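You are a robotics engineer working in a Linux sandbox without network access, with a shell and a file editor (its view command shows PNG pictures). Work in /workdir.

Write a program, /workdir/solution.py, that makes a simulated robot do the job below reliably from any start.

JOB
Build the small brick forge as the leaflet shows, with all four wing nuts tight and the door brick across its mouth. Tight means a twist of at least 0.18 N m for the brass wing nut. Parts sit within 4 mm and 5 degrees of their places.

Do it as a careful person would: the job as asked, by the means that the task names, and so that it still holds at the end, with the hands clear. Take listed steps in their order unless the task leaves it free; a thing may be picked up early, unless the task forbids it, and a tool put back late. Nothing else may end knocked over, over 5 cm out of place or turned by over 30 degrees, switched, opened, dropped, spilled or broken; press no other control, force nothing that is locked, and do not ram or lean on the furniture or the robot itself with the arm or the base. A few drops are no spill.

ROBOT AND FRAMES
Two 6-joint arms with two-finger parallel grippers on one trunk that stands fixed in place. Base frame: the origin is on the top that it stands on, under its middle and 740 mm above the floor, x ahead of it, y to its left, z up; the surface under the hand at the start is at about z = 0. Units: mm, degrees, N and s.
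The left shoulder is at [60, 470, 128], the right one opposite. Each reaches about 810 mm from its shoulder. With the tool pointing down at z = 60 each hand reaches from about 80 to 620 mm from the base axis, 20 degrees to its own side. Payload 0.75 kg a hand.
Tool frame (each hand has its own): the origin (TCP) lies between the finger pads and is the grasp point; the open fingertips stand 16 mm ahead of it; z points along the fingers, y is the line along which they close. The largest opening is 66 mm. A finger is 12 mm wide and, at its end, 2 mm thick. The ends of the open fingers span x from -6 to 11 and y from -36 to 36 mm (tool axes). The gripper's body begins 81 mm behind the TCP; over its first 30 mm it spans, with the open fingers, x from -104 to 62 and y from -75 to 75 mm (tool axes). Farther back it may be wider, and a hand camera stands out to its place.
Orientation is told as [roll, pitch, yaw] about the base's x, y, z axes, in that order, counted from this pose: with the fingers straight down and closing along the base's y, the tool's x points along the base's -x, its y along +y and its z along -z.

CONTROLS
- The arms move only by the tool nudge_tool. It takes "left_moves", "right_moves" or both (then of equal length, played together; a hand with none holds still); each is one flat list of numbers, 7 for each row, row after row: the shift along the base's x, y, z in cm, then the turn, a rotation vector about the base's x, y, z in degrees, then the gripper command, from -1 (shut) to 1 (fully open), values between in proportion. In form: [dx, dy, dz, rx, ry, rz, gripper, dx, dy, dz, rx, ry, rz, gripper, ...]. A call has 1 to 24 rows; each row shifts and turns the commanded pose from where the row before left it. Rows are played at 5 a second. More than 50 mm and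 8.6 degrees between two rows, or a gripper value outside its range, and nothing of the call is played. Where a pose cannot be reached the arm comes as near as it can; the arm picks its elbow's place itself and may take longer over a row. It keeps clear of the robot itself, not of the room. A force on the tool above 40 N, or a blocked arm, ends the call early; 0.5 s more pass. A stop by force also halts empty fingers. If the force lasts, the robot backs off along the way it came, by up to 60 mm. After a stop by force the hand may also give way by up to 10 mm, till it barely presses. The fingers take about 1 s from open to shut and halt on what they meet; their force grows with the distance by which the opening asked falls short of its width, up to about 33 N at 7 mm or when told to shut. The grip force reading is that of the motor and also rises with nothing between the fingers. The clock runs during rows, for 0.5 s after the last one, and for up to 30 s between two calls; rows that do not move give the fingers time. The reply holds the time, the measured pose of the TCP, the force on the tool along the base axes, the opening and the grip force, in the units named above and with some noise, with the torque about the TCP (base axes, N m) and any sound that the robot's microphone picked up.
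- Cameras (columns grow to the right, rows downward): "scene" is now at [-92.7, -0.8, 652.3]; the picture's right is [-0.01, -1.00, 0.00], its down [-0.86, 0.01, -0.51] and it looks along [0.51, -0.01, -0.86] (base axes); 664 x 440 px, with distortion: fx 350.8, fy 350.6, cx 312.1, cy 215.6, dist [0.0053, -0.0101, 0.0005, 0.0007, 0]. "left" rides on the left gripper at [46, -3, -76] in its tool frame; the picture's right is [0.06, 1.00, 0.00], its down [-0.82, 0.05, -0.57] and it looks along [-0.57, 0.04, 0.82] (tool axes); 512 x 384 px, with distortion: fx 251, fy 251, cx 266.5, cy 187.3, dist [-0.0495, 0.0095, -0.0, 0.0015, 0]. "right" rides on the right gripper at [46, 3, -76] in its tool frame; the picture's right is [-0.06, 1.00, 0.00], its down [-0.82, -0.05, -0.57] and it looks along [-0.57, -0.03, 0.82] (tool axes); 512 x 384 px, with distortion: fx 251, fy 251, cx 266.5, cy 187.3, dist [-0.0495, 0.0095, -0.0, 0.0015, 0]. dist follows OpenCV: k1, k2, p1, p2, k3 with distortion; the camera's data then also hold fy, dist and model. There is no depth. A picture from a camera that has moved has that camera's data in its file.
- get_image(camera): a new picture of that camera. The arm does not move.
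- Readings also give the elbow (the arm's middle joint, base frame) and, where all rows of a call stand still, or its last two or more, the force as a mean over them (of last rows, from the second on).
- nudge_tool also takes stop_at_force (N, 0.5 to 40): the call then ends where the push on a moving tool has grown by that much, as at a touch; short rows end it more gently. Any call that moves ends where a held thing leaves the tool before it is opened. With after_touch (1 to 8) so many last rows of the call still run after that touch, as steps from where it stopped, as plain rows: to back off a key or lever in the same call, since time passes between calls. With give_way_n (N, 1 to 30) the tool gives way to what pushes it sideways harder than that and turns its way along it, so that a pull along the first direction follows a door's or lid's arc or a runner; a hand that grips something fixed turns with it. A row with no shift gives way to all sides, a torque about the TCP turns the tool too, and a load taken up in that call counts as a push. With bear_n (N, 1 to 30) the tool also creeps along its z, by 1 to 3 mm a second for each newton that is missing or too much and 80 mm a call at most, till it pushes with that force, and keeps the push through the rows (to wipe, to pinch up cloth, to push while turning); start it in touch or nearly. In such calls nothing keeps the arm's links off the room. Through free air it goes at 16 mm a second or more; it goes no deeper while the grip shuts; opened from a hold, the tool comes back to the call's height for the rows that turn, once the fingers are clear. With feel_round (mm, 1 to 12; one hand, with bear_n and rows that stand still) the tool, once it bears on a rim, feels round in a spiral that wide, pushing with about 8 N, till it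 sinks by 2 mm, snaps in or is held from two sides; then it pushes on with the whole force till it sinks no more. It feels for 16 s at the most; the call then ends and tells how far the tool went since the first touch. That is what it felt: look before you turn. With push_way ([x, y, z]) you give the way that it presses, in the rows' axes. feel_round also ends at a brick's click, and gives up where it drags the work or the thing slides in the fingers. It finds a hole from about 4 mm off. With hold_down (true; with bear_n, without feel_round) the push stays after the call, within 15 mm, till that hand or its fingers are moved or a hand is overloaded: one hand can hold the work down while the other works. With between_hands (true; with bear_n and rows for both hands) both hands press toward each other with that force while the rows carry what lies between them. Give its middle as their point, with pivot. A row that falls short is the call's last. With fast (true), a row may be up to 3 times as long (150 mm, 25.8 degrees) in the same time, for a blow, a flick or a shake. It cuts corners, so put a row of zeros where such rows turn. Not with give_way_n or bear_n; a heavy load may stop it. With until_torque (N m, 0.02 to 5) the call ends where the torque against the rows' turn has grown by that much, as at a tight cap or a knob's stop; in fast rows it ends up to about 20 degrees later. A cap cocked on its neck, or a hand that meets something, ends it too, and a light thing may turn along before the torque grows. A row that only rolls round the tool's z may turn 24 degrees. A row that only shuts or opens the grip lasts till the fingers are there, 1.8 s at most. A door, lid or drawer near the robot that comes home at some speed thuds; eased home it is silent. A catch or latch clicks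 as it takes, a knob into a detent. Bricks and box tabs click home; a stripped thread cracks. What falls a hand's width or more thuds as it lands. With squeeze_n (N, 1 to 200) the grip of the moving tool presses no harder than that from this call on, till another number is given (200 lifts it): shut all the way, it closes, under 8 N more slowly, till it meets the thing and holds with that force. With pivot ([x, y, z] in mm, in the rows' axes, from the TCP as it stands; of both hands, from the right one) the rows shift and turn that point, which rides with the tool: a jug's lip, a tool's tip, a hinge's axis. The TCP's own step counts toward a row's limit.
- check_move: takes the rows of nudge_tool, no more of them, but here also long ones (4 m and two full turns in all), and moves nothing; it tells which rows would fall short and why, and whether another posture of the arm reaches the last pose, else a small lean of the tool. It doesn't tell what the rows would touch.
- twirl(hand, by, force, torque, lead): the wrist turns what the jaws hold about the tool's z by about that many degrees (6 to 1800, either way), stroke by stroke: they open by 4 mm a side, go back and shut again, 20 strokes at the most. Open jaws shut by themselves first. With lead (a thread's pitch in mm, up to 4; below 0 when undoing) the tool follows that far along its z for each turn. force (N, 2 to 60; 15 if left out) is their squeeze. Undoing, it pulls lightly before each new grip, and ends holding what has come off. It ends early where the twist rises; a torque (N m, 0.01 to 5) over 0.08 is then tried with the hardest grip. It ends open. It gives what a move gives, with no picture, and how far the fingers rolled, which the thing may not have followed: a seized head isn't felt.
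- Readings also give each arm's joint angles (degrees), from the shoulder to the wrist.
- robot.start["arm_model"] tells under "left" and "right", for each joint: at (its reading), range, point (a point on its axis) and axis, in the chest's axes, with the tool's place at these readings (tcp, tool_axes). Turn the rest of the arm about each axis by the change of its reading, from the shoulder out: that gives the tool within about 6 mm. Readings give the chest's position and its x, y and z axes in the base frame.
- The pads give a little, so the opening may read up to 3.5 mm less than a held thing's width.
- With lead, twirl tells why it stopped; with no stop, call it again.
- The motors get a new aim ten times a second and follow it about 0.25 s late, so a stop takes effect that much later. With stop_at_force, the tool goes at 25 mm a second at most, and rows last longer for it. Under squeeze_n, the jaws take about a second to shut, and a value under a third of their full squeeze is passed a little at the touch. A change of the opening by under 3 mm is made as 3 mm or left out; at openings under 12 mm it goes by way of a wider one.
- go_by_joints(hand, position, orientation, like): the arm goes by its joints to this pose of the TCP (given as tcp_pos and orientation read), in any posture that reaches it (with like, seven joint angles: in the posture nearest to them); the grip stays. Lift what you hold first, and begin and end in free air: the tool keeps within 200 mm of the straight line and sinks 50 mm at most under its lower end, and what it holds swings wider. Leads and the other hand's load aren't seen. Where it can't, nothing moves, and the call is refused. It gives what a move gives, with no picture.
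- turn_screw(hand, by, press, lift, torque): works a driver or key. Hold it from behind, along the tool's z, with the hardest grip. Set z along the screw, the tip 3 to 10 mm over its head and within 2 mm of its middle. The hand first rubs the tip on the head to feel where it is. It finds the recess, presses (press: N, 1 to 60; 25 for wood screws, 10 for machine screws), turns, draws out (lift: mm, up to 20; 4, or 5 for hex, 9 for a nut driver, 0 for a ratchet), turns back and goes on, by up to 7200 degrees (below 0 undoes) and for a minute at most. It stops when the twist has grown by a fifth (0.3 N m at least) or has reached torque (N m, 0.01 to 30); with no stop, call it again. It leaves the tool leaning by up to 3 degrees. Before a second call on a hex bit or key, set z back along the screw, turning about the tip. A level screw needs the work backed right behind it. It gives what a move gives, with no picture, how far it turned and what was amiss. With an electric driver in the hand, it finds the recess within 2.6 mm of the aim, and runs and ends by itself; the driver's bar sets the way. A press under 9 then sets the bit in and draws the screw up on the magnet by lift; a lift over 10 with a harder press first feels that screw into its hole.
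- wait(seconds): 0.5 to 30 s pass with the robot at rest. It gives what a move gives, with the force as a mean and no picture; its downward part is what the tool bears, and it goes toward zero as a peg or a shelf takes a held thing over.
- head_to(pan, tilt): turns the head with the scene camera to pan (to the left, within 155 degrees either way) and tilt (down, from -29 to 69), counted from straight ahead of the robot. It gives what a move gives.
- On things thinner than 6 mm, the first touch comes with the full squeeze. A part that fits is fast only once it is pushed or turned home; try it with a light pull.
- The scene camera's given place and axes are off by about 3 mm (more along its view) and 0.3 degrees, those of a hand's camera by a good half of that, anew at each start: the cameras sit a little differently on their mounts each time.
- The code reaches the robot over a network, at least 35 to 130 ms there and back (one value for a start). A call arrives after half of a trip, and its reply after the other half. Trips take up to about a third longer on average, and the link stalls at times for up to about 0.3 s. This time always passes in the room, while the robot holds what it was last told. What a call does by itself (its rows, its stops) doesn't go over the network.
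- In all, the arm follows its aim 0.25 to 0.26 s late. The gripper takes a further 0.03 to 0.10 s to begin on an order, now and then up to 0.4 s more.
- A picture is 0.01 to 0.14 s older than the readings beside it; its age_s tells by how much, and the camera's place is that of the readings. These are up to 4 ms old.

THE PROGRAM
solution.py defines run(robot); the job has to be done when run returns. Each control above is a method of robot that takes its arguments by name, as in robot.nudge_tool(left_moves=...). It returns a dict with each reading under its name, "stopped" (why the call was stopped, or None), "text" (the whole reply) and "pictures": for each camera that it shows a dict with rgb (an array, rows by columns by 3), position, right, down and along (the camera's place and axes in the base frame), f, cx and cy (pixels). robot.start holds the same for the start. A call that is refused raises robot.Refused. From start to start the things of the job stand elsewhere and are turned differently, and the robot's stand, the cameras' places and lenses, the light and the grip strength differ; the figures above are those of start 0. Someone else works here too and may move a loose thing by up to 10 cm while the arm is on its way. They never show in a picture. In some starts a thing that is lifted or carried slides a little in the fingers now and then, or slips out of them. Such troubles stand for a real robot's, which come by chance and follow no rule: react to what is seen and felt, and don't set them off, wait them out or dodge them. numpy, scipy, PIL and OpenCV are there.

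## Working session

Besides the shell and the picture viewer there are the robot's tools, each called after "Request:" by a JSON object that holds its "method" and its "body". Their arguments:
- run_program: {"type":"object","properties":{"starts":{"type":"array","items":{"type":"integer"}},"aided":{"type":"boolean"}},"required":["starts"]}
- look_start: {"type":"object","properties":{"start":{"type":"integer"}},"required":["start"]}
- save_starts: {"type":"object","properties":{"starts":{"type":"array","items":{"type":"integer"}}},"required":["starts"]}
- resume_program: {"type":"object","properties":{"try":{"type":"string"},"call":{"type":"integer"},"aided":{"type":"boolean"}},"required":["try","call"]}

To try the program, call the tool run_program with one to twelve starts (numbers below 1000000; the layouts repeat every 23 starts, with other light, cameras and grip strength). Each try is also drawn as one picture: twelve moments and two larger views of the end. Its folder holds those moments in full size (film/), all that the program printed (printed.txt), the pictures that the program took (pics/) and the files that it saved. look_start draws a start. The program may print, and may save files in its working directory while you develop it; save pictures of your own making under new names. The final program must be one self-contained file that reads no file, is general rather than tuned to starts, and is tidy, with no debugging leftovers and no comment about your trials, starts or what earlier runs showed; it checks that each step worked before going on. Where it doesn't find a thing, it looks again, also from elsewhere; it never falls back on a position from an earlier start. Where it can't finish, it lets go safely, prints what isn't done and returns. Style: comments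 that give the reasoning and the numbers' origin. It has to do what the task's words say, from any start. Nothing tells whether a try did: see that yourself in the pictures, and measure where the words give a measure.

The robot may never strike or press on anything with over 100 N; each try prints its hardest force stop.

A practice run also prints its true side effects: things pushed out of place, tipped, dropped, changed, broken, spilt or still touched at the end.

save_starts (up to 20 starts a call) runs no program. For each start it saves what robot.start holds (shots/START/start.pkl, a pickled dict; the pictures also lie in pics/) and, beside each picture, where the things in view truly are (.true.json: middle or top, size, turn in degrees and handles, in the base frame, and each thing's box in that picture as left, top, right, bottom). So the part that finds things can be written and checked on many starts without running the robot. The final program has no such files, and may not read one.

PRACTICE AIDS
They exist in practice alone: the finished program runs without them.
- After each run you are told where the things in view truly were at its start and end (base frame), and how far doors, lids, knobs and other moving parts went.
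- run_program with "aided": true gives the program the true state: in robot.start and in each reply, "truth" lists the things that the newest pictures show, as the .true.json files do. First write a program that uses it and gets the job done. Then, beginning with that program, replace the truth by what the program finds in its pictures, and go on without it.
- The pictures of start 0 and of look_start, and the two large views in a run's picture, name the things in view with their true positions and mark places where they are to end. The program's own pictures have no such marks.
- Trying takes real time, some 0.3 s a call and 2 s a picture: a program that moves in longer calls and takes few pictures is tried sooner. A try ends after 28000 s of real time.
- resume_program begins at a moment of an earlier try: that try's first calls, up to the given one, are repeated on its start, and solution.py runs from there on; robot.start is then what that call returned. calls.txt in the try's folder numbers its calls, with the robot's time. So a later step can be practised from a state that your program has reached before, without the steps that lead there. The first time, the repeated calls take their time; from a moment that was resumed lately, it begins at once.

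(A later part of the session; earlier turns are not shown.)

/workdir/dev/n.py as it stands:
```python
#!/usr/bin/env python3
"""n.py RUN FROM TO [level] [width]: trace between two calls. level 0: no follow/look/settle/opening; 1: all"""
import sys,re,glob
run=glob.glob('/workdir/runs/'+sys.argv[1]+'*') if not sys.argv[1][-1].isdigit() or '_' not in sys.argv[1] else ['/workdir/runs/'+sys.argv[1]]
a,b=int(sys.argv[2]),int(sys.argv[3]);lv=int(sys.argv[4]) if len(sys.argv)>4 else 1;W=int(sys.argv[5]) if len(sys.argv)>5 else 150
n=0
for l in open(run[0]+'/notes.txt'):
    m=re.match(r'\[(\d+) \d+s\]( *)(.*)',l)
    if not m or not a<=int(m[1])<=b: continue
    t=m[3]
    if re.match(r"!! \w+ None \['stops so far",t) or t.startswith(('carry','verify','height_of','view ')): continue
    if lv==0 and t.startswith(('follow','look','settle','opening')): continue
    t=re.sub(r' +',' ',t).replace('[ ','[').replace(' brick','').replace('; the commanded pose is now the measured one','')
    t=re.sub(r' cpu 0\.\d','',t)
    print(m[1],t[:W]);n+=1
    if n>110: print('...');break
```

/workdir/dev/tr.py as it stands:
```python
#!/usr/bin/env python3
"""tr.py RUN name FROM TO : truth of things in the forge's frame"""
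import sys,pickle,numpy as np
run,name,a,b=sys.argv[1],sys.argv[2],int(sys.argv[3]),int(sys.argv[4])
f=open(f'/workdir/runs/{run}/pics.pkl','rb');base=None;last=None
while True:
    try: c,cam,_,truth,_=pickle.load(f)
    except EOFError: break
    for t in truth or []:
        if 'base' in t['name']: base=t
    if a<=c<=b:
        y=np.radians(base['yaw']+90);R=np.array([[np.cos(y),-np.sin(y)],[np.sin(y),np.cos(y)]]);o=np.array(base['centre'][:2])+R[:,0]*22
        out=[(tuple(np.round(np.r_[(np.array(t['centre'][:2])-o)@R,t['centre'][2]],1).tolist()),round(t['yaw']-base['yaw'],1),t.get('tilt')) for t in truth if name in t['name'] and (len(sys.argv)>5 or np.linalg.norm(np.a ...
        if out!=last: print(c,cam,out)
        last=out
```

View /workdir/tmp/a.png

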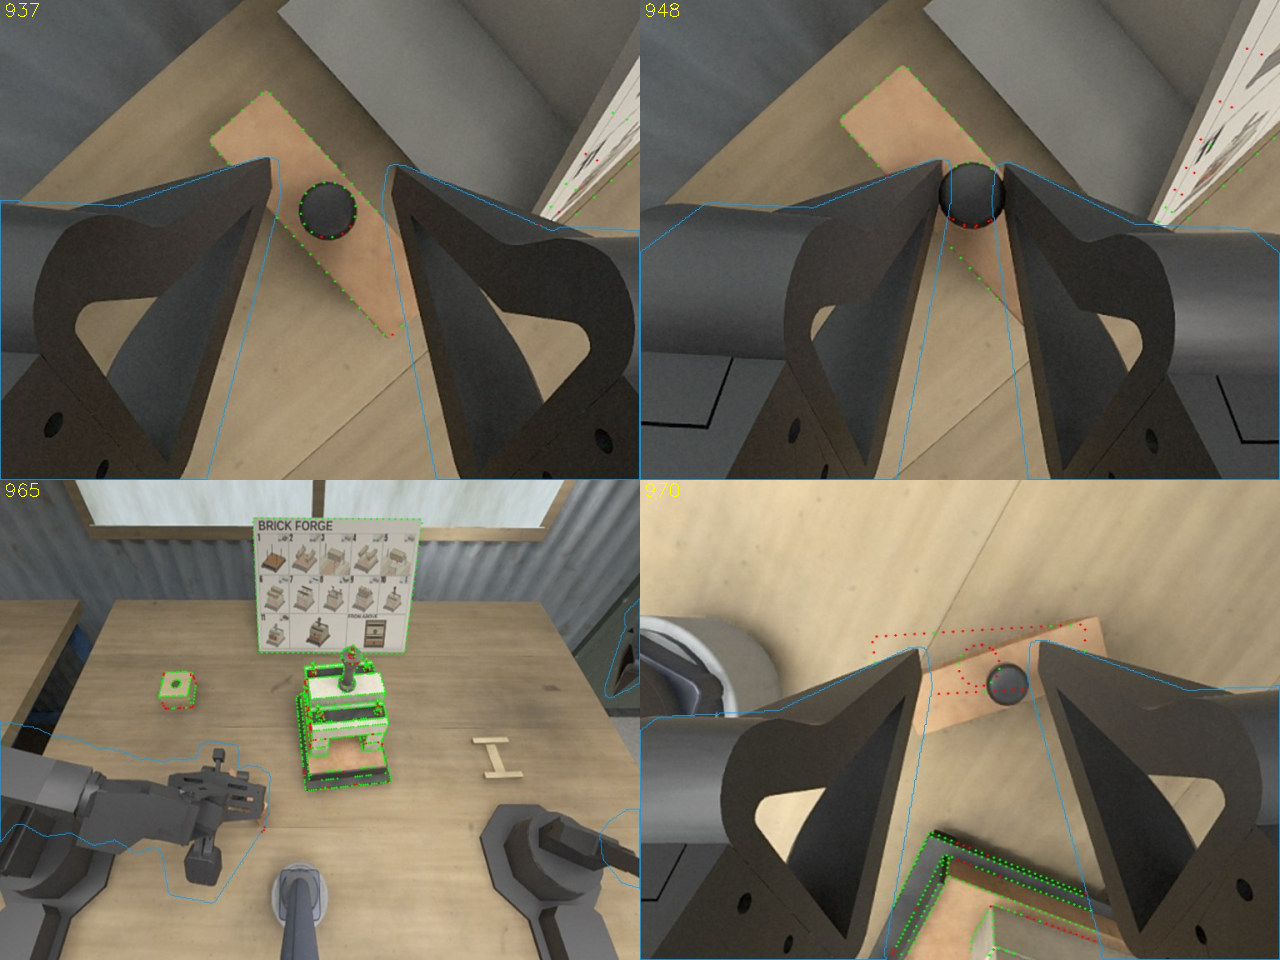

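```bash
cd /workdir; python3 dev/n.py 032_start129 276 345 9 230 | cut -c1-170 | grep -v "!!"; python3 dev/tr.py 032_start129 roof 276 345
```

```text
276 look right corr [0.1 0. -0.1] 0.0 roof b:0.80 burner:0.92 base:1.00 short :0.93 short :1.00 roof b*:0.94
277 follow 1 6 contact lag [-0.2 -1.7 1.5] at [318.4 -2. 173.5] q3 53 F [9.5, 16.7, 1.2] w 49.6
278 follow 1 10 lag [-0.2 -0.9 2.4] at [317.2 -3.7 172. ] q3 53 F [9.3, 15.3, 1.1] w 49.6
279 look right corr [0. 0. -0.] 0.0 roof b:0.67 burner:0.91 base:1.00 short :0.86 short :0.93 roof b*:0.95
281 settle [-0.2 -1.1 2.4 -0. -0.2 -0.1] -> [-0.1 0.25 -0.98 0.18 -0.15 -0.02] 2 calls
282 follow 1 6 contact lag [0.7 -0.4 -4.7] at [316.8 -3.6 168.1] q3 53 F [-0.4, -0.7, 1.6] w 49.6
283 look right corr [0.1 0. -0.1] 0.0 roof b:0.64 burner:0.97 base:1.00 short :1.00 short :1.00 roof b*:0.95
284 follow 1 6 contact lag [0.7 -0.2 -0.8] at [316. -3.8 173.8] q3 53 F [6.6, 11.3, -0.8] w 49.6
285 follow 1 10 lag [0.4 -0.4 -1.3] at [316.5 -4.4 175.6] q3 54 F [9.8, 17.8, 2.2] w 49.6
286 look right corr [-0.1 -0. 0.1] 0.0 roof b:0.77 burner:0.97 base:0.95 short :0.87 short :1.00 roof b*:0.94
289 settle [0.6 -0.5 -1.5 -0.6 -0. -0. ] -> [0.32 0.23 -0.33 -0.35 -0.01 0.07] 3 calls
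290 follow 1 6 contact lag [0.1 -0.6 -3.2] at [316.9 -3.7 166.5] q3 54 F [-1.3, -3.8, -0.6] w 49.6
291 follow 4 9 contact lag [0.4 -0.9 -23.3] at [316.7 -3.6 149.6] q3 61 F [-0.2, -2.1, 24.3] w 49.6
292 follow 1 9.0 contact lag [-0. 0.2 -26.2] at [316.8 -3.4 149.5] q3 61 F [-9.7, -17.7, 17.3] w 49.6
292 TROUBLE the roof does not go down
292 recover
295 follow 3 14 lag [0.8 0.7 1.4] at [316. -3.8 180.1] q3 55 F [-6.3, -11.8, -7.2] w 49.6
295 route [2.0,Stop(right <[316. -3.8 180.1] y-87 t170> o0 d0),Goal(<[316. 17.5 118. ] y-88 t0> True),Stop(right <[317.1 -4.4 124.3] y-87 t172> o59 d0)]
295 place Goal(<[316. 17.5 118. ] y-88 t0> True) Stop(right <[317.1 -4.4 124.3] y-87 t172> o59 d0)
296 follow 1 30 lag [-1.1 0.3 -1.6] at [318.2 -4.8 189.9] q3 49 F [-8.9, -15.4, -7.5] w 49.6
297 look right corr [-0.1 0.4 0. ] 0.0 roof b:0.93 burner:0.91 door b:0.90 base:0.50 short :0.80 short :0.20 roof b*:0.95(0.3,1.6)
297 thread_in right . 46.047063862396726
298 follow 2 10 lag [-0.5 -2. 2.2] at [317.3 -2.7 171.8] q3 56 F [9.3, 17.8, 1.6] w 49.6
299 look right corr [-0. 0. -0.1] 0.0 roof b:0.66 burner:0.94 base:1.00 short :0.87 short :1.00 roof b*:0.95
301 settle [-0.5 -2. 2.3 0.1 0.2 0.2] -> [0.29 -0.17 1.48 0.62 0.11 -0.05] 2 calls
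302 follow 1 6 contact lag [0.5 0.7 -3.8] at [316.3 -4.3 167. ] q3 56 F [-2.6, -4.9, -2.4] w 49.6
303 follow 4 9 contact lag [2.1 0. -5.1] at [314.8 -4.5 131. ] q3 64 F [0.0, 2.6, 2.3] w 49.6
304 follow 1 9.0 contact lag [0.2 -0. -7.3] at [314.6 -4.4 130.3] q3 65 F [0.5, 1.1, 1.7] w 49.6
304 TROUBLE the roof does not go down
304 recover
307 follow 4 14 lag [0.6 1.3 3.4] at [314. -5.8 174.4] q3 56 F [-4.0, -7.2, -6.1] w 49.6
307 route [2.338857772783599,Stop(right <[314. -5.8 174.4] y-88 t171> o0 d0),Goal(<[143.7 21.9 16. ] y-95 t0> False),Stop(right <[141.9 -0.2 22. ] y-95 t170> o59 d0)] cpu
307 place Goal(<[143.7 21.9 16. ] y-95 t0> False) Stop(right <[141.9 -0.2 22. ] y-95 t170> o59 d0)
308 follow 3 30 lag [0.7 0.5 -8.4] at [141.2 -0.7 56.4] q3 92 F [0.1, 2.1, 2.1] w 49.6
309 follow 3 9 lag [0.1 -0.6 -1.6] at [141.8 0.4 25.6] q3 94 F [0.9, 1.7, 3.5] w 49.6
310 follow 1 9.0 contact lag [0. -0.6 -3.2] at [141.6 -0. 24.2] q3 94 F [-0.6, -9.4, 4.1] w 49.6
311 opening (np.float64(59.0),) 59.6 0.1
312 follow 4 14 lag [-0.4 -0.7 -0.1] at [141.5 1.1 69.4] q3 90 F [-0.4, 0.1, -6.0] w 59.6
313 look scene roof b:0.95 base:0.73 burner:0.92 wall b:0.76 wall b:0.86 short :0.80 burner:1.00 strap:1.00 strap:1.00 door b:1.00 wall b:0.50 short :0.92 roof b:1.00
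313 route [0.0,Stop(left <[145.3 42.2 24. ] y85 t180> o66 d0),Goal(<[315.9 17.3 117.9] y-88 t0> True),Stop(left <[315.1 37.3 125.9] y92 t180> o59 d0)]
313 pick roof@[143.6 22.3 16. ]/-95 Stop(left <[145.3 42.2 24. ] y85 t180> o66 d0)
315 follow 3 42 lag [-1.1 -2. -3.4] at [231.1 -538. 273.4] q3 112 F [4.8, -2.4, 5.7] w 59.6
316 follow 3 42 lag [-1.2 -0.8 0.7] at [146.6 43. 73.3] q3 94 F [0.5, -1.5, 3.6] w 65.5
317 look left corr [0.2 0. 0.1] 0.1 base:0.28 burner:0.78 roof b:1.00(0.9,0.2)
318 follow 2 14 lag [0.4 0.7 0.6] at [144.1 41.2 53.4] q3 95 F [-0.9, -1.2, 2.9] w 65.5
318 settle [0.4 0.7 0.6 -0.1 0.2 -0.2] -> [0.37 0.65 0.57 -0.1 0.16 -0.16] 0 calls
319 follow 3 10 contact lag [-0.5 -0.2 -0.9] at [145. 42. 26.9] q3 97 F [-0.5, -1.8, 2.6] w 65.5
320 settle [-0.5 -0.2 -2.9 -0.2 0.1 0. ] -> [-0.06 -0.37 -0.68 0.2 0.02 0.15] 1 calls
321 opening (0,) 49.6 21.7
322 follow 3 14 lag [0.4 -1.2 3.3] at [143.8 43.4 50.5] q3 96 F [0.0, -1.3, -9.0] w 49.6
323 look left corr [-0. -0. 0.] 0.0 base:0.38 roof b*:1.00(0.8,0.4)
323 place Goal(<[316. 17.4 117.9] y-88 t0> True) Stop(left <[315.1 37.3 125.9] y92 t180> o59 d0)
324 follow 4 30 lag [-0.9 0.2 2.9] at [315.9 37.4 187.1] q3 55 F [10.1, -15.5, 3.2] w 49.6
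325 look left corr [-0.4 -0. 0.5] 0.1 roof b:0.24 base:0.83 short :0.00 short :1.00 roof b*:0.98
325 FORGE MOVED [3.7 0.6] [1.0, 0.0, 1.0, 0.83]
325 thread_in left . 46.05370379588942
326 follow 2 10 lag [0.1 -0.5 0.9] at [311.3 36.5 175.2] q3 59 F [9.1, -14.0, 2.0] w 49.6
327 look left corr [0. 0. -0.1] 0.0 roof b:0.58 base:1.00 roof b*:0.99
329 settle [0.2 -0.6 0.9 0.1 -0.1 0.1] -> [0.21 -0.29 0.4 0.15 0.02 0.09] 2 calls
330 follow 1 6 contact lag [0.1 0.1 -0.8] at [311.6 35.4 165.8] q3 59 F [-7.1, 11.3, -7.0] w 49.6
331 follow 4 9 contact lag [-0.2 -0.3 -16.9] at [311.8 35.9 144.9] q3 66 F [-2.0, 3.4, 19.4] w 49.6
332 follow 1 9.0 contact lag [0.1 -0.1 -19.7] at [311.8 35.8 144.7] q3 66 F [-5.5, 8.8, 14.4] w 49.6
332 TROUBLE the roof does not go down
332 recover
334 follow 4 14 lag [0.3 0. 0.9] at [311.6 35.7 183.7] q3 58 F [-4.1, 7.8, -6.7] w 49.6
335 route [1.570218276793639,Stop(left <[311.6 35.7 183.7] y93 t179> o0 d0),Goal(<[312.8 15.1 117.9] y93 t0> True),Stop(left <[313.9 -5.3 126. ] y-87 t180> o59 d0)]
335 place Goal(<[312.8 15.1 117.9] y93 t0> True) Stop(left <[313.9 -5.3 126. ] y-87 t180> o59 d0)
337 follow 1 30 lag [0.8 1. -3.8] at [313.1 -6.2 193.9] q3 26 F [-2.6, 5.4, -3.1] w 49.6
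338 look left corr [0.1 -0.2 -0. ] 0.0 roof b:0.68 door b:0.84 short :0.90 base:0.72 roof b*:1.00(1.8,3.6)
338 thread_in left . 46.05239102024137
339 follow 2 10 lag [-1. -0.4 3.3] at [314.8 -3.5 172.2] q3 47 F [10.5, -17.0, 3.7] w 49.6
340 look left corr [-0.1 0.1 -0.1] 0.0 roof b:0.72 short :1.00 door b:0.73 short :0.25 roof b*:1.00
276 right [((50.0, -0.5, 118.0), 0.0, 0), ((-49.0, -0.1, 164.0), 180.0, 0)]
279 right [((50.0, -0.5, 118.0), 0.0, 0), ((-50.0, -0.0, 166.0), 180.0, 0)]
283 right [((50.0, -0.5, 118.0), 0.0, 0), ((-51.0, 0.0, 162.0), 180.0, 1)]
286 right [((50.0, -0.5, 118.0), 0.0, 0), ((-51.1, -1.0, 170.0), 180.0, 1)]
297 right [((50.0, -0.5, 118.0), 0.0, 0), ((-49.1, -1.1, 183.0), 180.0, 2)]
299 right [((50.0, -0.5, 118.0), 0.0, 0), ((-50.0, 1.0, 166.0), 180.0, 0)]
313 scene [((50.1, -0.8, 118.0), 0.0, 0)]
325 left [((50.1, -0.8, 118.0), 0.0, 0), ((-46.9, 2.3, 179.0), 180.0, 1)]
327 left [((50.1, -0.8, 118.0), 0.0, 0), ((-51.0, 0.5, 167.0), 180.0, 1)]
338 left [((50.1, -0.8, 118.0), 0.0, 0), ((-51.1, -1.5, 188.0), 0.0, 4)]
340 left [((50.1, -0.8, 118.0), 0.0, 0), ((-50.0, 1.5, 164.0), 0.0, 0)]
```

```bash
cd /workdir; for d in runs/028_* runs/030_* runs/032_*; do grep -B3 "TROUBLE.*does not go down" $d/notes.txt | grep -v '^--' | sed 's/   */ /g' | cut -c1-120 | awk -v d=${d#runs/} '{print d, $0}' | grep -v "follow 1 6"; done; python3 dev/n.py 032_start129 1040 1112 9 230 | cut -c1-190 | grep -E "look|check_place|TROUBLE|pick|place|opening|settle" | tail -42;  python3 dev/tr.py 032_start129 gas 1040 1150
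```

```text
028_start0 [166 281s] follow 6 9 contact lag [ 0.6 0.6 -5.8] at [229.3 -91.8 105.1] q3 48 F [-2.3, 0.4, 7.1] w 35.4
028_start0 [167 282s] follow 1 9.0 contact lag [-0.1 0.4 -8.8] at [229.3 -91.8 105.1] q3 48 F [-0.8, 0.0, 6.9] w 35.4
028_start0 [167 282s] TROUBLE the wall brick does not go down
028_start0 [179 299s] follow 6 9 contact lag [ 0.7 1.2 -5.6] at [229.2 -92.4 104.9] q3 46 F [-1.0, -8.6, 11.0] w 35.4
028_start0 [180 300s] follow 1 9.0 contact lag [-0.2 0.3 -8.8] at [229.4 -92.3 105. ] q3 45 F [-2.2, 21.2, 9.5] w 35.4
028_start0 [180 300s] TROUBLE the wall brick does not go down
028_start5 [69 122s] follow 9 9 contact lag [ 0.5 1.2 -9.8] at [312.8 -35.4 79.3] q3 58 F [1.0, -3.4, 14.2] w 35.4
028_start5 [70 124s] follow 1 9.0 contact lag [ -0.6 1.2 -12.9] at [312.9 -35.4 79.4] q3 58 F [-4.3, 8.4, 8.4] w 35.4
028_start5 [70 124s] TROUBLE the wall brick does not go down
028_start5 [83 144s] follow 8 9 contact lag [ 0.2 1.4 -9.5] at [313.3 -35.6 79.1] q3 58 F [2.7, -6.0, 18.7] w 35.4
028_start5 [84 146s] follow 1 9.0 contact lag [ -0.4 1.2 -12.6] at [313.3 -35.6 79.2] q3 58 F [-4.3, 9.9, 13.0] w 35.4
028_start5 [84 146s] TROUBLE the wall brick does not go down
028_start6 [294 497s] follow 4 9 contact lag [ 0.9 -0.6 -23.2] at [347.7 -27.8 152.4] q3 52 F [1.4, 0.8, 10.6] w 49.4
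028_start6 [295 499s] follow 1 9.0 contact lag [ 0.2 0.1 -26.1] at [347.8 -27.6 152.3] q3 51 F [-5.8, -10.1, 18.8] w 49.4
028_start6 [295 499s] TROUBLE the roof brick does not go down
032_start124 [370 636s] follow 4 9 contact lag [ -0.5 -0.9 -23.2] at [387.5 -67.3 150.4] q3 59 F [-2.2, -2.8, 24.4] w 49.5
032_start124 [371 638s] follow 1 9.0 contact lag [ 0. 0.3 -26.2] at [387.8 -67.3 150.5] q3 58 F [-10.6, -14.8, 17.1] w 49.5
032_start124 [371 638s] TROUBLE the roof brick does not go down
032_start124 [382 656s] follow 4 9 contact lag [ -0.7 -0.8 -21.3] at [ 387.6 -106.2 148.4] q3 69 F [-1.9, -1.9, 24.8] w 49.5
032_start124 [383 658s] follow 1 9.0 contact lag [ 0.1 0.3 -24. ] at [ 387.8 -106.3 148.1] q3 69 F [-13.9, -14.6, 18.9] w 49.5
032_start124 [383 658s] TROUBLE the roof brick does not go down
032_start129 [291 470s] follow 4 9 contact lag [ 0.4 -0.9 -23.3] at [316.7 -3.6 149.6] q3 61 F [-0.2, -2.1, 24.3] w 49.6
032_start129 [292 472s] follow 1 9.0 contact lag [ -0. 0.2 -26.2] at [316.8 -3.4 149.5] q3 61 F [-9.7, -17.7, 17.3] w 49.6
032_start129 [292 472s] TROUBLE the roof brick does not go down
032_start129 [303 487s] follow 4 9 contact lag [ 2.1 0. -5.1] at [314.8 -4.5 131. ] q3 64 F [0.0, 2.6, 2.3] w 49.6
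032_start129 [304 488s] follow 1 9.0 contact lag [ 0.2 -0. -7.3] at [314.6 -4.4 130.3] q3 65 F [0.5, 1.1, 1.7] w 49.6
032_start129 [304 488s] TROUBLE the roof brick does not go down
032_start129 [331 541s] follow 4 9 contact lag [ -0.2 -0.3 -16.9] at [311.8 35.9 144.9] q3 66 F [-2.0, 3.4, 19.4] w 49.6
032_start129 [332 543s] follow 1 9.0 contact lag [ 0.1 -0.1 -19.7] at [311.8 35.8 144.7] q3 66 F [-5.5, 8.8, 14.4] w 49.6
032_start129 [332 543s] TROUBLE the roof brick does not go down
032_start132 [51 89s] follow 8 9 contact lag [-0.2 0.1 -6.6] at [321.2 -8.4 80.4] q3 64 F [1.1, -0.9, 1.6] w 35.2
032_start132 [52 90s] follow 1 9.0 contact lag [-0.5 1. -7.6] at [321.3 -8.5 78.4] q3 65 F [0.7, -1.4, 1.8] w 35.2
032_start132 [52 90s] TROUBLE the wall brick does not go down
032_start135 [288 477s] follow 4 9 contact lag [ -0.6 -1. -22.9] at [289. -66.5 151.3] q3 80 F [0.1, -3.6, 29.1] w 49.4
032_start135 [289 479s] follow 1 9.0 contact lag [ 0.4 0.1 -25.9] at [288.9 -66.2 151.2] q3 79 F [-11.6, -19.8, 20.2] w 49.4
032_start135 [289 479s] TROUBLE the roof brick does not go down
1045 look scene base:0.97 roof b:0.92 strap:1.00 burner:0.94 burner:1.00 wall b:0.88 wall b:0.88 wall b:0.67
1045 pick burner@[518. 495.7 0. ]/70 Stop(left <[517.4 487.5 83.8] y85 t120> o58 d0)
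1048 look left corr [0.4 0. -0.7] 0.1 burner:0.71
1050 look left corr [-0. 0.1 -0.7] 0.1 burner:0.61
1051 settle [0.3 -0.5 1.2 0.1 -0.1 -0.2] -> [0.32 -0.5 1.22 0.07 -0.13 -0.24] 0 calls
1052 settle [0.1 -1.1 -1.4 -0. 0.4 0.1] -> [0.09 -1.14 -1.42 -0.05 0.36 0.06] 0 calls
1053 opening (0,) 21.0 21.4
1055 look left corr [-0. -0. 0.1] 0.0 burner*:0.69(3.6,1.7)
1055 place Goal(<[363.2 17.1 108. ] y3 t0> True) Stop(left <[355.2 14.6 191.8] y18 t120> o47 d0)
1057 look left corr [-0.7 -0.1 0.9] 0.0 roof b:1.00 strap:1.00 burner:1.00 burner*:0.63(0.7,0.5)
1059 look left corr [-0. -0.1 0.3] 0.0 strap:1.00 roof b:1.00 burner:1.00 burner*:0.69(0.8,0.6)
1059 settle [0.2 0.1 0.2 -0.2 0.7 -0. ] -> [0.21 0.13 0.19 -0.23 0.67 -0.03] 0 calls
1063 opening (47,) 46.8 0.0
1064 check_place left burner@[363.1 17.2 108. ]/3 <[-0.5 -0.5 108. ] y-0 t0>
1065 look left corr [0. -0.1 -0.4] 0.1 wing n:0.93 door b:0.78 strap:1.00 roof b:1.00 base:0.50 burner:0.96 wing n:0.73 burner:0.54(1.1,0.3)
1067 look left corr [0.5 1.1 0.3] 0.1 burner:0.93 door b:0.83 strap:0.73 wing n:0.93 strap:0.73 roof b:0.84 wall b:0.77 roof b:0.79 wing n:0.82 base:0.60 wing n:0.74 wall b:0.72 wing n:0.83 
1067 TROUBLE the burner sits 5.2 mm and 2.8 degrees off
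1070 look scene base:0.98 roof b:0.94 strap:1.00 burner:1.00 burner:0.65 roof b:0.85 wall b:0.76 wall b:0.80 strap:1.00 wall b:0.75
1070 pick burner@[363.4 21. 111.2]/0 Stop(left <[355.4 21.3 195. ] y0 t120> o58 d0)
1072 look left corr [-0.2 -0.7 -0.7] 0.1 base:0.64 roof b:1.00 door b:0.95 wing n:0.81 strap:1.00 burner:0.89 wing n:0.85 wing n:0.84 strap:0.79 roof b:0.91 wing n:0.76 burner:0.66(2.3,0.4)
1074 look left corr [-0.1 0.1 0. ] 0.0 wing n:0.92 roof b:1.00 wing n:0.86 strap:1.00 base:0.93 door b:0.97 burner:1.00 wing n:0.88 strap:0.89 burner:0.68(0.3,0.5)
1075 settle [-0.1 0.2 -1. 0.3 -0.2 -0.2] -> [-0.09 0.24 -1.01 0.26 -0.17 -0.21] 0 calls
1077 settle [-0.8 -0.9 -2.5 -0.2 0.1 -0.3] -> [-0.35 -0.39 -0.55 -0.27 0.02 0.03] 1 calls
1078 opening (0,) 21.0 21.9
1080 look left corr [0. -0. 0.] 0.0 base:0.56 roof b:1.00 strap:1.00 burner:1.00 door b:0.85 burner*:0.64(1.4,0.9)
1080 place Goal(<[363.1 17.2 108. ] y3 t0> True) Stop(left <[354.7 16.7 191.7] y3 t120> o47 d0)
1082 look left corr [0. -0. 0.1] 0.0 roof b:1.00 strap:1.00 burner:0.89 burner*:0.68
1084 look left corr [-0.1 -0.1 0.1] 0.0 roof b:1.00 strap:1.00 burner:0.94 burner*:0.64
1085 settle [-2.7 -0.5 0.4 0.1 0.4 -0.3] -> [0.16 0.19 1. -0.36 -0.61 0.79] 1 calls
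1087 look left corr [-0. -0. 0.1] 0.0 roof b:1.00 strap:1.00 burner:1.00 door b:0.93 burner*:0.64(1.5,1.1)
1090 look left corr [0.1 0. 0.1] 0.0 roof b:1.00 strap:1.00 door b:1.00 burner*:0.66
1091 settle [2.3 -1. 3.7 -0.1 -0.6 0.2] -> [-0.01 -0.21 0.63 -0.02 0.22 0.11] 1 calls
1093 look left corr [-0.1 -0. 0.2] 0.0 roof b:1.00 strap:1.00 burner:0.74 burner*:0.74(1.1,0.2)
1096 look left corr [0. -0. 0.1] 0.0 roof b:1.00 strap:1.00 burner:1.00 door b:0.93 burner*:0.71
1101 settle [-2.5 -1.1 -1.3 -0. 0.3 -0.1] -> [0.13 -0.21 -0.09 -0.04 -0.28 0.02] 5 calls
1105 opening (47,) 47.0 0.0
1106 check_place left burner@[363.1 17.2 108. ]/3 <[-0.7 -0.5 108. ] y-0 t0>
1107 look left corr [-0. 0.1 -0. ] 0.0 roof b:1.00 strap:1.00 wing n:0.86 burner:0.88 door b:0.44 burner:0.42
1109 look left corr [0.2 0.7 0.1] 0.2 burner:0.92 door b:0.87 strap:0.73 strap:0.84 wing n:0.92 roof b:0.87 base:0.70 wall b:0.82 roof b:0.79 wing n:0.98 wing n:0.76 wall b:0.84 wing n:0.93 
1109 TROUBLE the burner sits 4.2 mm and 2.8 degrees off
1112 look scene base:0.97 roof b:0.93 strap:1.00 burner:1.00 burner:0.64 roof b:0.90 wall b:0.71 wall b:0.75 strap:1.00 wall b:0.67
1112 pick burner@[363.7 19.5 111.3]/6 Stop(right <[356.1 19. 195.2] y6 t120> o58 d0)
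1043 right []
1057 left [((-2.0, -0.0, 243.0), 151.0, 1)]
1059 left [((-1.0, -0.1, 231.0), 152.0, 1)]
1065 left [((0.1, 0.8, 181.0), 152.0, 0)]
1080 left [((-1.9, 1.0, 238.0), 152.0, 1)]
1082 left [((-0.1, -2.2, 242.0), 155.0, 1)]
1084 left [((2.1, 0.7, 231.0), 155.0, 2)]
1087 left [((-0.0, -1.2, 230.0), 154.0, 1)]
1090 left [((-1.9, 1.9, 228.0), 154.0, 1)]
1093 left [((1.0, -1.2, 231.0), 154.0, 1)]
1096 left [((2.1, 1.7, 231.0), 155.0, 0)]
1107 left [((0.0, -0.2, 181.0), 155.0, 0)]
1124 right [((-0.0, -1.2, 239.0), 154.0, 1)]
1126 right [((-2.9, 1.0, 242.0), 150.0, 0)]
1128 right [((2.0, -0.3, 232.0), 150.0, 1)]
1136 right [((0.0, -0.2, 181.0), 150.0, 0)]
```

```bash
cd /workdir; wc -l src/*; cat src/00_head.py src/10_geometry.py src/20_parts.py
```

```text
    12 src/00_head.py
   213 src/10_geometry.py
    84 src/20_parts.py
   130 src/30_picture.py
   307 src/40_arm.py
   414 src/50_world.py
   416 src/60_plan.py
   184 src/70_job.py
   290 src/75_hands.py
   196 src/80_steps.py
  2246 total
import collections
import functools
import itertools
import math
import types

import cv2
import numpy as np
from numpy.linalg import norm
from scipy.linalg import block_diag
from scipy.spatial.transform import Rotation

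# ---------------------------------------------------------------------------
# Geometry. A pose is a 4x4 matrix; a twist is [shift (mm), rotation vector (rad)].
# ---------------------------------------------------------------------------

X, Y, Z = np.eye(3)
DEG = math.pi / 180


def rot(vec):
    return cv2.Rodrigues(np.asarray(vec, float))[0]


def rotvec(R):
    return Rotation.from_matrix(R).as_rotvec()


def pose(p=(0, 0, 0), R=None):
    T = np.eye(4)
    T[:3, 3] = p
    if R is not None:
        T[:3, :3] = R
    return T


def turn(axis, degrees):
    return pose(R=rot(np.asarray(axis, float) * degrees * DEG))


def flat(x, y, z, yaw):
    """The pose of a level thing at (x, y, z), turned by yaw degrees."""
    return pose((x, y, z)) @ turn(Z, yaw)


def raised(T, height):
    return pose(Z * height) @ T


def about(T, degrees):
    """A turn about the upright line through a pose."""
    return pose(T[:3, 3]) @ turn(Z, degrees) @ pose(-T[:3, 3])


def inv(T):
    return pose(-T[:3, :3].T @ T[:3, 3], T[:3, :3].T)


def move(T, P):
    return np.asarray(P, float) @ T[:3, :3].T + T[:3, 3]


def move_many(poses, P):
    return P @ np.swapaxes(poses[..., :3, :3], -1, -2) + poses[..., None, :3, 3]


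def twisted(T, twist):
    """T shifted, and turned about its own origin, in the axes of its parent frame."""
    return pose(T[:3, 3] + twist[:3], rot(twist[3:]) @ T[:3, :3])


def twist_between(A, B):
    return np.r_[B[:3, 3] - A[:3, 3], rotvec(B[:3, :3] @ A[:3, :3].T)]


def gap(A, B):
    """The distance (mm) and the angle (degrees) between two poses."""
    t = twist_between(A, B)
    return norm(t[:3]), norm(t[3:]) / DEG


def heading_of(v):
    return math.atan2(v[1], v[0]) / DEG


def yaw_of(T):
    return heading_of(T[:3, 0])


def tilt_of(T):
    return math.acos(min(1.0, max(-1.0, T[2, 2]))) / DEG


def unit(v):
    return v / np.maximum(norm(v, axis=-1, keepdims=True), 1e-12)


def skew(v):
    return np.array([[0, -v[2], v[1]], [v[2], 0, -v[0]], [-v[1], v[0], 0]])


def lever(centre, R=np.eye(3)):
    """Turns a twist about a centre, in the axes R, into one about the origin."""
    return np.block([[R, skew(centre) @ R], [0 * R, R]])


def twisted_many(T, twists):
    poses = np.tile(T, (len(twists), 1, 1))
    poses[:, :3, :3] = Rotation.from_rotvec(twists[:, 3:]).as_matrix() @ T[:3, :3]
    poses[:, :3, 3] += twists[:, :3]
    return poses


def spread(mm, degrees):
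    """The covariance of a twist; each of the two is one standard deviation or three."""
    return np.diag(np.r_[np.broadcast_to(mm, 3), np.broadcast_to(degrees, 3) * DEG] ** 2)


class Solid:
    """A convex body between two polygons with the same number of corners."""

    def __init__(self, lower, upper, step=5.0):
        lower, upper = np.asarray(lower, float), np.asarray(upper, float)
        n = len(lower)
        self.corners = np.vstack([lower, upper])
        self.middle = self.corners.mean(0)
        after = np.roll(np.arange(n), -1)
        sides = np.cross(lower[after] - lower, upper - lower)
        caps = [np.cross(c[1] - c[0], c[2] - c[1]) for c in (lower, upper)]
        normals = unit(np.vstack([sides, caps]))
        on_face = np.vstack([lower, lower[:1], upper[:1]])
        self.normals = normals * np.sign(((on_face - self.middle) * normals).sum(1))[:, None]
        self.offsets = (self.normals * on_face).sum(1)
        # Points along the edges, each with its direction and the normals of the two faces.
        self.edges = []
        for i in range(n):
            for a, b, other in ((lower[i], lower[after[i]], n), (upper[i], upper[after[i]], n + 1),
                                (lower[i], upper[i], (i - 1) % n)):
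                count = max(1, round(norm(b - a) / step))
                for s in (np.arange(count) + 0.5) / count:
                    self.edges.append([a + s * (b - a), unit(b - a), self.normals[i], self.normals[other]])

    def hides(self, eye, P, slack):
        """Which of the points lie more than slack behind where their line of sight enters the body."""
        ray = P - eye
        length = norm(ray, axis=1)
        along = ray @ self.normals.T / length[:, None]
        room = self.offsets - 0.05 - self.normals @ eye
        reach = room / np.where(np.abs(along) < 1e-9, 1e-9, along)
        enter = np.where(along < 0, reach, 0).max(1)
        leave = np.where(along >= 0, reach, np.inf).min(1)
        return (enter < leave) & (enter < length - slack)


def box(xs, ys, zs, step=5.0):
    ring = [(xs[0], ys[0]), (xs[1], ys[0]), (xs[1], ys[1]), (xs[0], ys[1])]
    return Solid([(*c, zs[0]) for c in ring], [(*c, zs[1]) for c in ring], step)


def block(length, width, height):
    return box((-length / 2, length / 2), (-width / 2, width / 2), (-height / 2, height / 2))


def shifted(solid, T, step=5.0):
    return Solid(*np.split(move(T, solid.corners), 2), step)


def cone(x, y, zs, radii, step=5.0, sides=16):
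    angles = np.arange(sides) * 2 * math.pi / sides
    # The polygon is widened to the mean width of the circle that it stands for.
    wide = math.pi / sides / math.sin(math.pi / sides)
    rings = [np.c_[x + wide * r * np.cos(angles), y + wide * r * np.sin(angles), np.full(sides, z)]
             for z, r in zip(zs, radii)]
    return Solid(*rings, step)


class Shape:
    """What a camera sees of a thing: convex solids, and the rims of holes (x, y, z, radius, side).
    At the heights in seams two solids join smoothly, without an edge."""

    def __init__(self, solids, holes=(), seams=()):
        self.solids = solids
        rows = [edge for solid in solids for edge in solid.edges]
        on_solids = len(rows)
        for x, y, z, radius, side in holes:
            for a in np.arange(16) * math.pi / 8:
                out = np.array([math.cos(a), math.sin(a), 0])
                rows.append([np.array([x, y, z]) + radius * out, np.cross(Z, out), side * Z, side * Z])
        self.rim = np.arange(len(rows)) >= on_solids
        self.points, self.tangents, self.face_a, self.face_b = np.array(rows).transpose(1, 0, 2)
        self.face_a[np.isin(self.points[:, 2], seams)] = self.face_b[np.isin(self.points[:, 2], seams)] = 0
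        # Faces less than 30 degrees apart stand for a round surface: it shows only as an outline.
        self.round = ((self.face_a * self.face_b).sum(1) > math.cos(30 * DEG)) & ~self.rim
        self.corners = np.vstack([s.corners for s in solids])
        self.low, self.high = self.corners.min(0), self.corners.max(0)
        self.middle = (self.low + self.high) / 2
        self.radius = norm(self.corners - self.middle, axis=1).max()
        self.skin = np.vstack([self.corners, self.points[~self.rim]])
        self.normals = np.vstack([s.normals for s in solids])
        self.offsets = np.concatenate([s.offsets for s in solids])
        self.firsts = np.cumsum([0] + [len(s.offsets) for s in solids[:-1]])

    def facing(self, eye, rows=slice(None)):
        """Which edge points show from an eye (or from each of several eyes)."""
        sight = unit(eye[..., None, :] - self.points[rows])
        a, b = (sight * self.face_a[rows]).sum(-1), (sight * self.face_b[rows]).sum(-1)
        return np.where(self.round[rows], (a > 0) != (b > 0), np.maximum(a, b) > 0.03)

    def distance(self, P):
        """A lower bound on the distance of points from the shape; below 0 inside it."""
        return np.maximum.reduceat(P @ self.normals.T - self.offsets, self.firsts, axis=1).min(1)


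def clearance(a, A, b, B, enough):
    """The room between two shapes at the poses A and B; only values under enough are exact."""
    room = norm(move(A, a.middle) - move(B, b.middle)) - a.radius - b.radius
    if room >= enough:
        return room
    room = enough
    for one, other, T in ((a, b, inv(B) @ A), (b, a, inv(A) @ B)):
        P = move(T, one.skin)
        P = P[((P > other.low - enough) & (P < other.high + enough)).all(1)]
        if len(P):
            room = min(room, other.distance(P).min())
    return room
# ---------------------------------------------------------------------------
# The parts and their places. Sizes (mm) are measured on the parts, places on the leaflet.
# The forge's frame lies on the table midway between the four rods; x runs from mouth to back.
# ---------------------------------------------------------------------------

FLOOR, ROD_TOP, STRAP_TOP = 38.0, 148.0, 139.0
RODS = [(x, y) for x in (51.0, -51.0) for y in (59.0, -59.0)]


class Kind:
    """A sort of thing: its shape, the colour of its first solid, and the ways it can lie on the table."""

    def __init__(self, name, count, colour, shape, rests, same=()):
        self.name, self.count, self.colour, self.shape = name, count, colour, shape
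        self.rests = rests
        self.upright = rests[0]  # how it is put down for another grip
        self.righted = None  # let go from here, it drops from its side onto its foot
        self.same = [np.eye(4), *same]  # turns that leave it looking and working the same
        first = shape.solids[0]
        picks = first.corners[:: max(1, len(first.corners) // 8)]
        self.core = np.vstack([first.middle + s * (picks - first.middle) for s in (0.35, 0.75)])
        self.marks = []  # further colours that it is known by, each with the points that have it
        self.beyond = np.zeros((0, 3))  # points just past its ends, where its colour must have stopped


def brick(name, count, size, holes=(), bore=0.0, colour="grey"):
    rims = [(x, 0, side * size[2] / 2, bore / 2, side) for x in holes for side in (1, -1)]
    rests = [pose((0, 0, size[2] / 2)), pose((0, 0, size[1] / 2)) @ turn(X, 90)]
    kind = Kind(name, count, colour, Shape([block(*size)], rims), rests, [turn(axis, 180) for axis in (Z, X, Y)])
    tilt = math.atan2(size[1], size[2]) - 12 * DEG  # 12 degrees past its balance
    kind.righted = pose(Z * (1 + (size[1] * math.sin(tilt) + size[2] * math.cos(tilt)) / 2), rot(X * tilt))
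    kind.beyond = np.array([(side * (size[0] / 2 + 0.55 * size[2] + 5), y, 0) for side in (1, -1) for y in (-6, 6)])
    return kind


def wing(side):
    outline = [(5.6, 2.5), (11.6, 4.1), (15.9, 9.9), (16.5, 14.6), (14, 17.6), (10, 16.3), (5.4, 7.2)]
    return Solid(*[[(side * x, y, z) for x, z in outline] for y in (-1.6, 1.6)], step=2.0)


BASE = Kind("base", 1, "red", Shape(
    [box((-115, 84), (-85, 85), (18.5, FLOOR)), box((-135.5, 91.5), (-95, 95), (14, 18.5)),
     box((-119, -115), (-85, 85), (18.5, 46))] + [cone(x, y, (FLOOR, ROD_TOP), (3, 3), 6) for x, y in RODS]),
    [np.eye(4)])
WALL = brick("wall brick", 4, (152, 36, 32), (51, -51), 8)
SHORT = brick("short brick", 2, (78, 36, 32))
ROOF = brick("roof brick", 2, (154, 50, 32), (59, -59), 8)
SOCKET = brick("burner brick", 1, (154, 48, 56), (0,), 23.4)
STRAP = brick("strap", 2, (150, 25, 5), (59, -59), 7.5, "dark")
STRAP.rests = [pose((0, 0, 14.5)), pose((0, 0, 2.5))]  # on the rack's bars, or on the table
STRAP.upright, STRAP.righted = STRAP.rests[1], None
DOOR = Kind("door brick", 1, "red", Shape(
    [box((-55, 55), (-16, 16), (0, 50)), cone(0, 0, (50, 61), (4, 4)), cone(0, 0, (61, 73), (9.4, 9.4))]),
    [np.eye(4), pose((0, 30, 16)) @ turn(X, 90)], [turn(Z, 180)])
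COLLAR = 50.0  # the underside of the burner's collar, from its foot
BURNER = Kind("burner", 1, "grey", Shape(
    [cone(0, 0, zs, radii, sides=24) for zs, radii in (
        ((0, COLLAR), (10.5, 10.5)), ((COLLAR, 57.5), (17.5, 17.5)), ((57.5, 99.5), (10.5, 10.5)), ((99.5, 115.5), (10.5, 19)),
        ((115.5, 127), (19, 19)), ((127, 135), (6, 6)), ((135, 147), (3.7, 3.7)))], seams=(0.0, 99.5, 115.5)),
    [np.eye(4), pose((0, 73, 16.5)) @ turn(X, 88.7)])
BURNER.core = np.array([(0, 0, z) for z in (54, 65, 80, 95, 105)] + [(x, y, 118) for x in (-9, 9) for y in (-9, 9)])
# Standing, its steel mirrors the table; then the brass nipple gives it away.
BURNER.marks = [("brass", np.array([(0, 0, z) for z in (131, 135, 139, 143)]))]
# A wing nut lies on its wings and the rim of its boss, or stands on its boss.
NUT_LYING, NUT_STANDING = pose((0, 7, 8.3)) @ turn(X, 112), np.eye(4)
NUT = Kind("wing nut", 4, "brass", Shape([cone(0, 0, (0, 8.5), (7, 5.9), 9), wing(1), wing(-1)],
                                         [(0, 0, 0, 3.6, -1), (0, 0, 8.5, 3.15, 1)]),
           [NUT_LYING, NUT_STANDING], [turn(Z, 180)])
NUT.upright, NUT.righted = NUT_STANDING, pose((0, 0, 3.2)) @ turn(X, 20)
NUT.core = np.array([(side * x, 0, z) for side in (1, -1) for x, z in ((4, 2), (4, 6), (8, 7), (11, 9), (12, 14), (14, 12))])
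# Things that only have to be avoided: the leaflet, which leans back, and the burner's wooden holder.
LEAFLET = Kind("leaflet", 1, "grey", Shape([shifted(box((0, 3), (-210, 210), (0, 300)), pose((0, 0, 6)) @ turn(Y, 30), 15)]), [np.eye(4)])
HOLDER = Kind("holder", 1, "wood", Shape([box((-35, 35), (-35, 35), (0, 45))], [(0, 0, 45, 12, 1)]), [np.eye(4)])
KINDS = [BASE, LEAFLET, HOLDER, WALL, SHORT, ROOF, STRAP, NUT, SOCKET, BURNER, DOOR]

# The leaflet's steps 2 to 11, each part with its pose in the forge's frame.
STEPS = (
    [(WALL, flat(0, y, 54, 0)) for y in (59, -59)] + [(SHORT, flat(58, 0, 54, 90))]
    + [(WALL, flat(0, y, 86, 0)) for y in (59, -59)] + [(SHORT, flat(58, 0, 86, 90))]
    + [(ROOF, flat(x, 0, 118, 90)) for x in (51, -51)]
    + [(STRAP, flat(x, 0, 136.5, 90)) for x in (51, -51)]
    + [(NUT, flat(x, y, STRAP_TOP, 0)) for x, y in RODS]
    + [(SOCKET, flat(0, 0, 130, 90)), (BURNER, flat(0, 0, 158 - COLLAR, 0)), (DOOR, flat(-95, 0, FLOOR, 90))]
)
```

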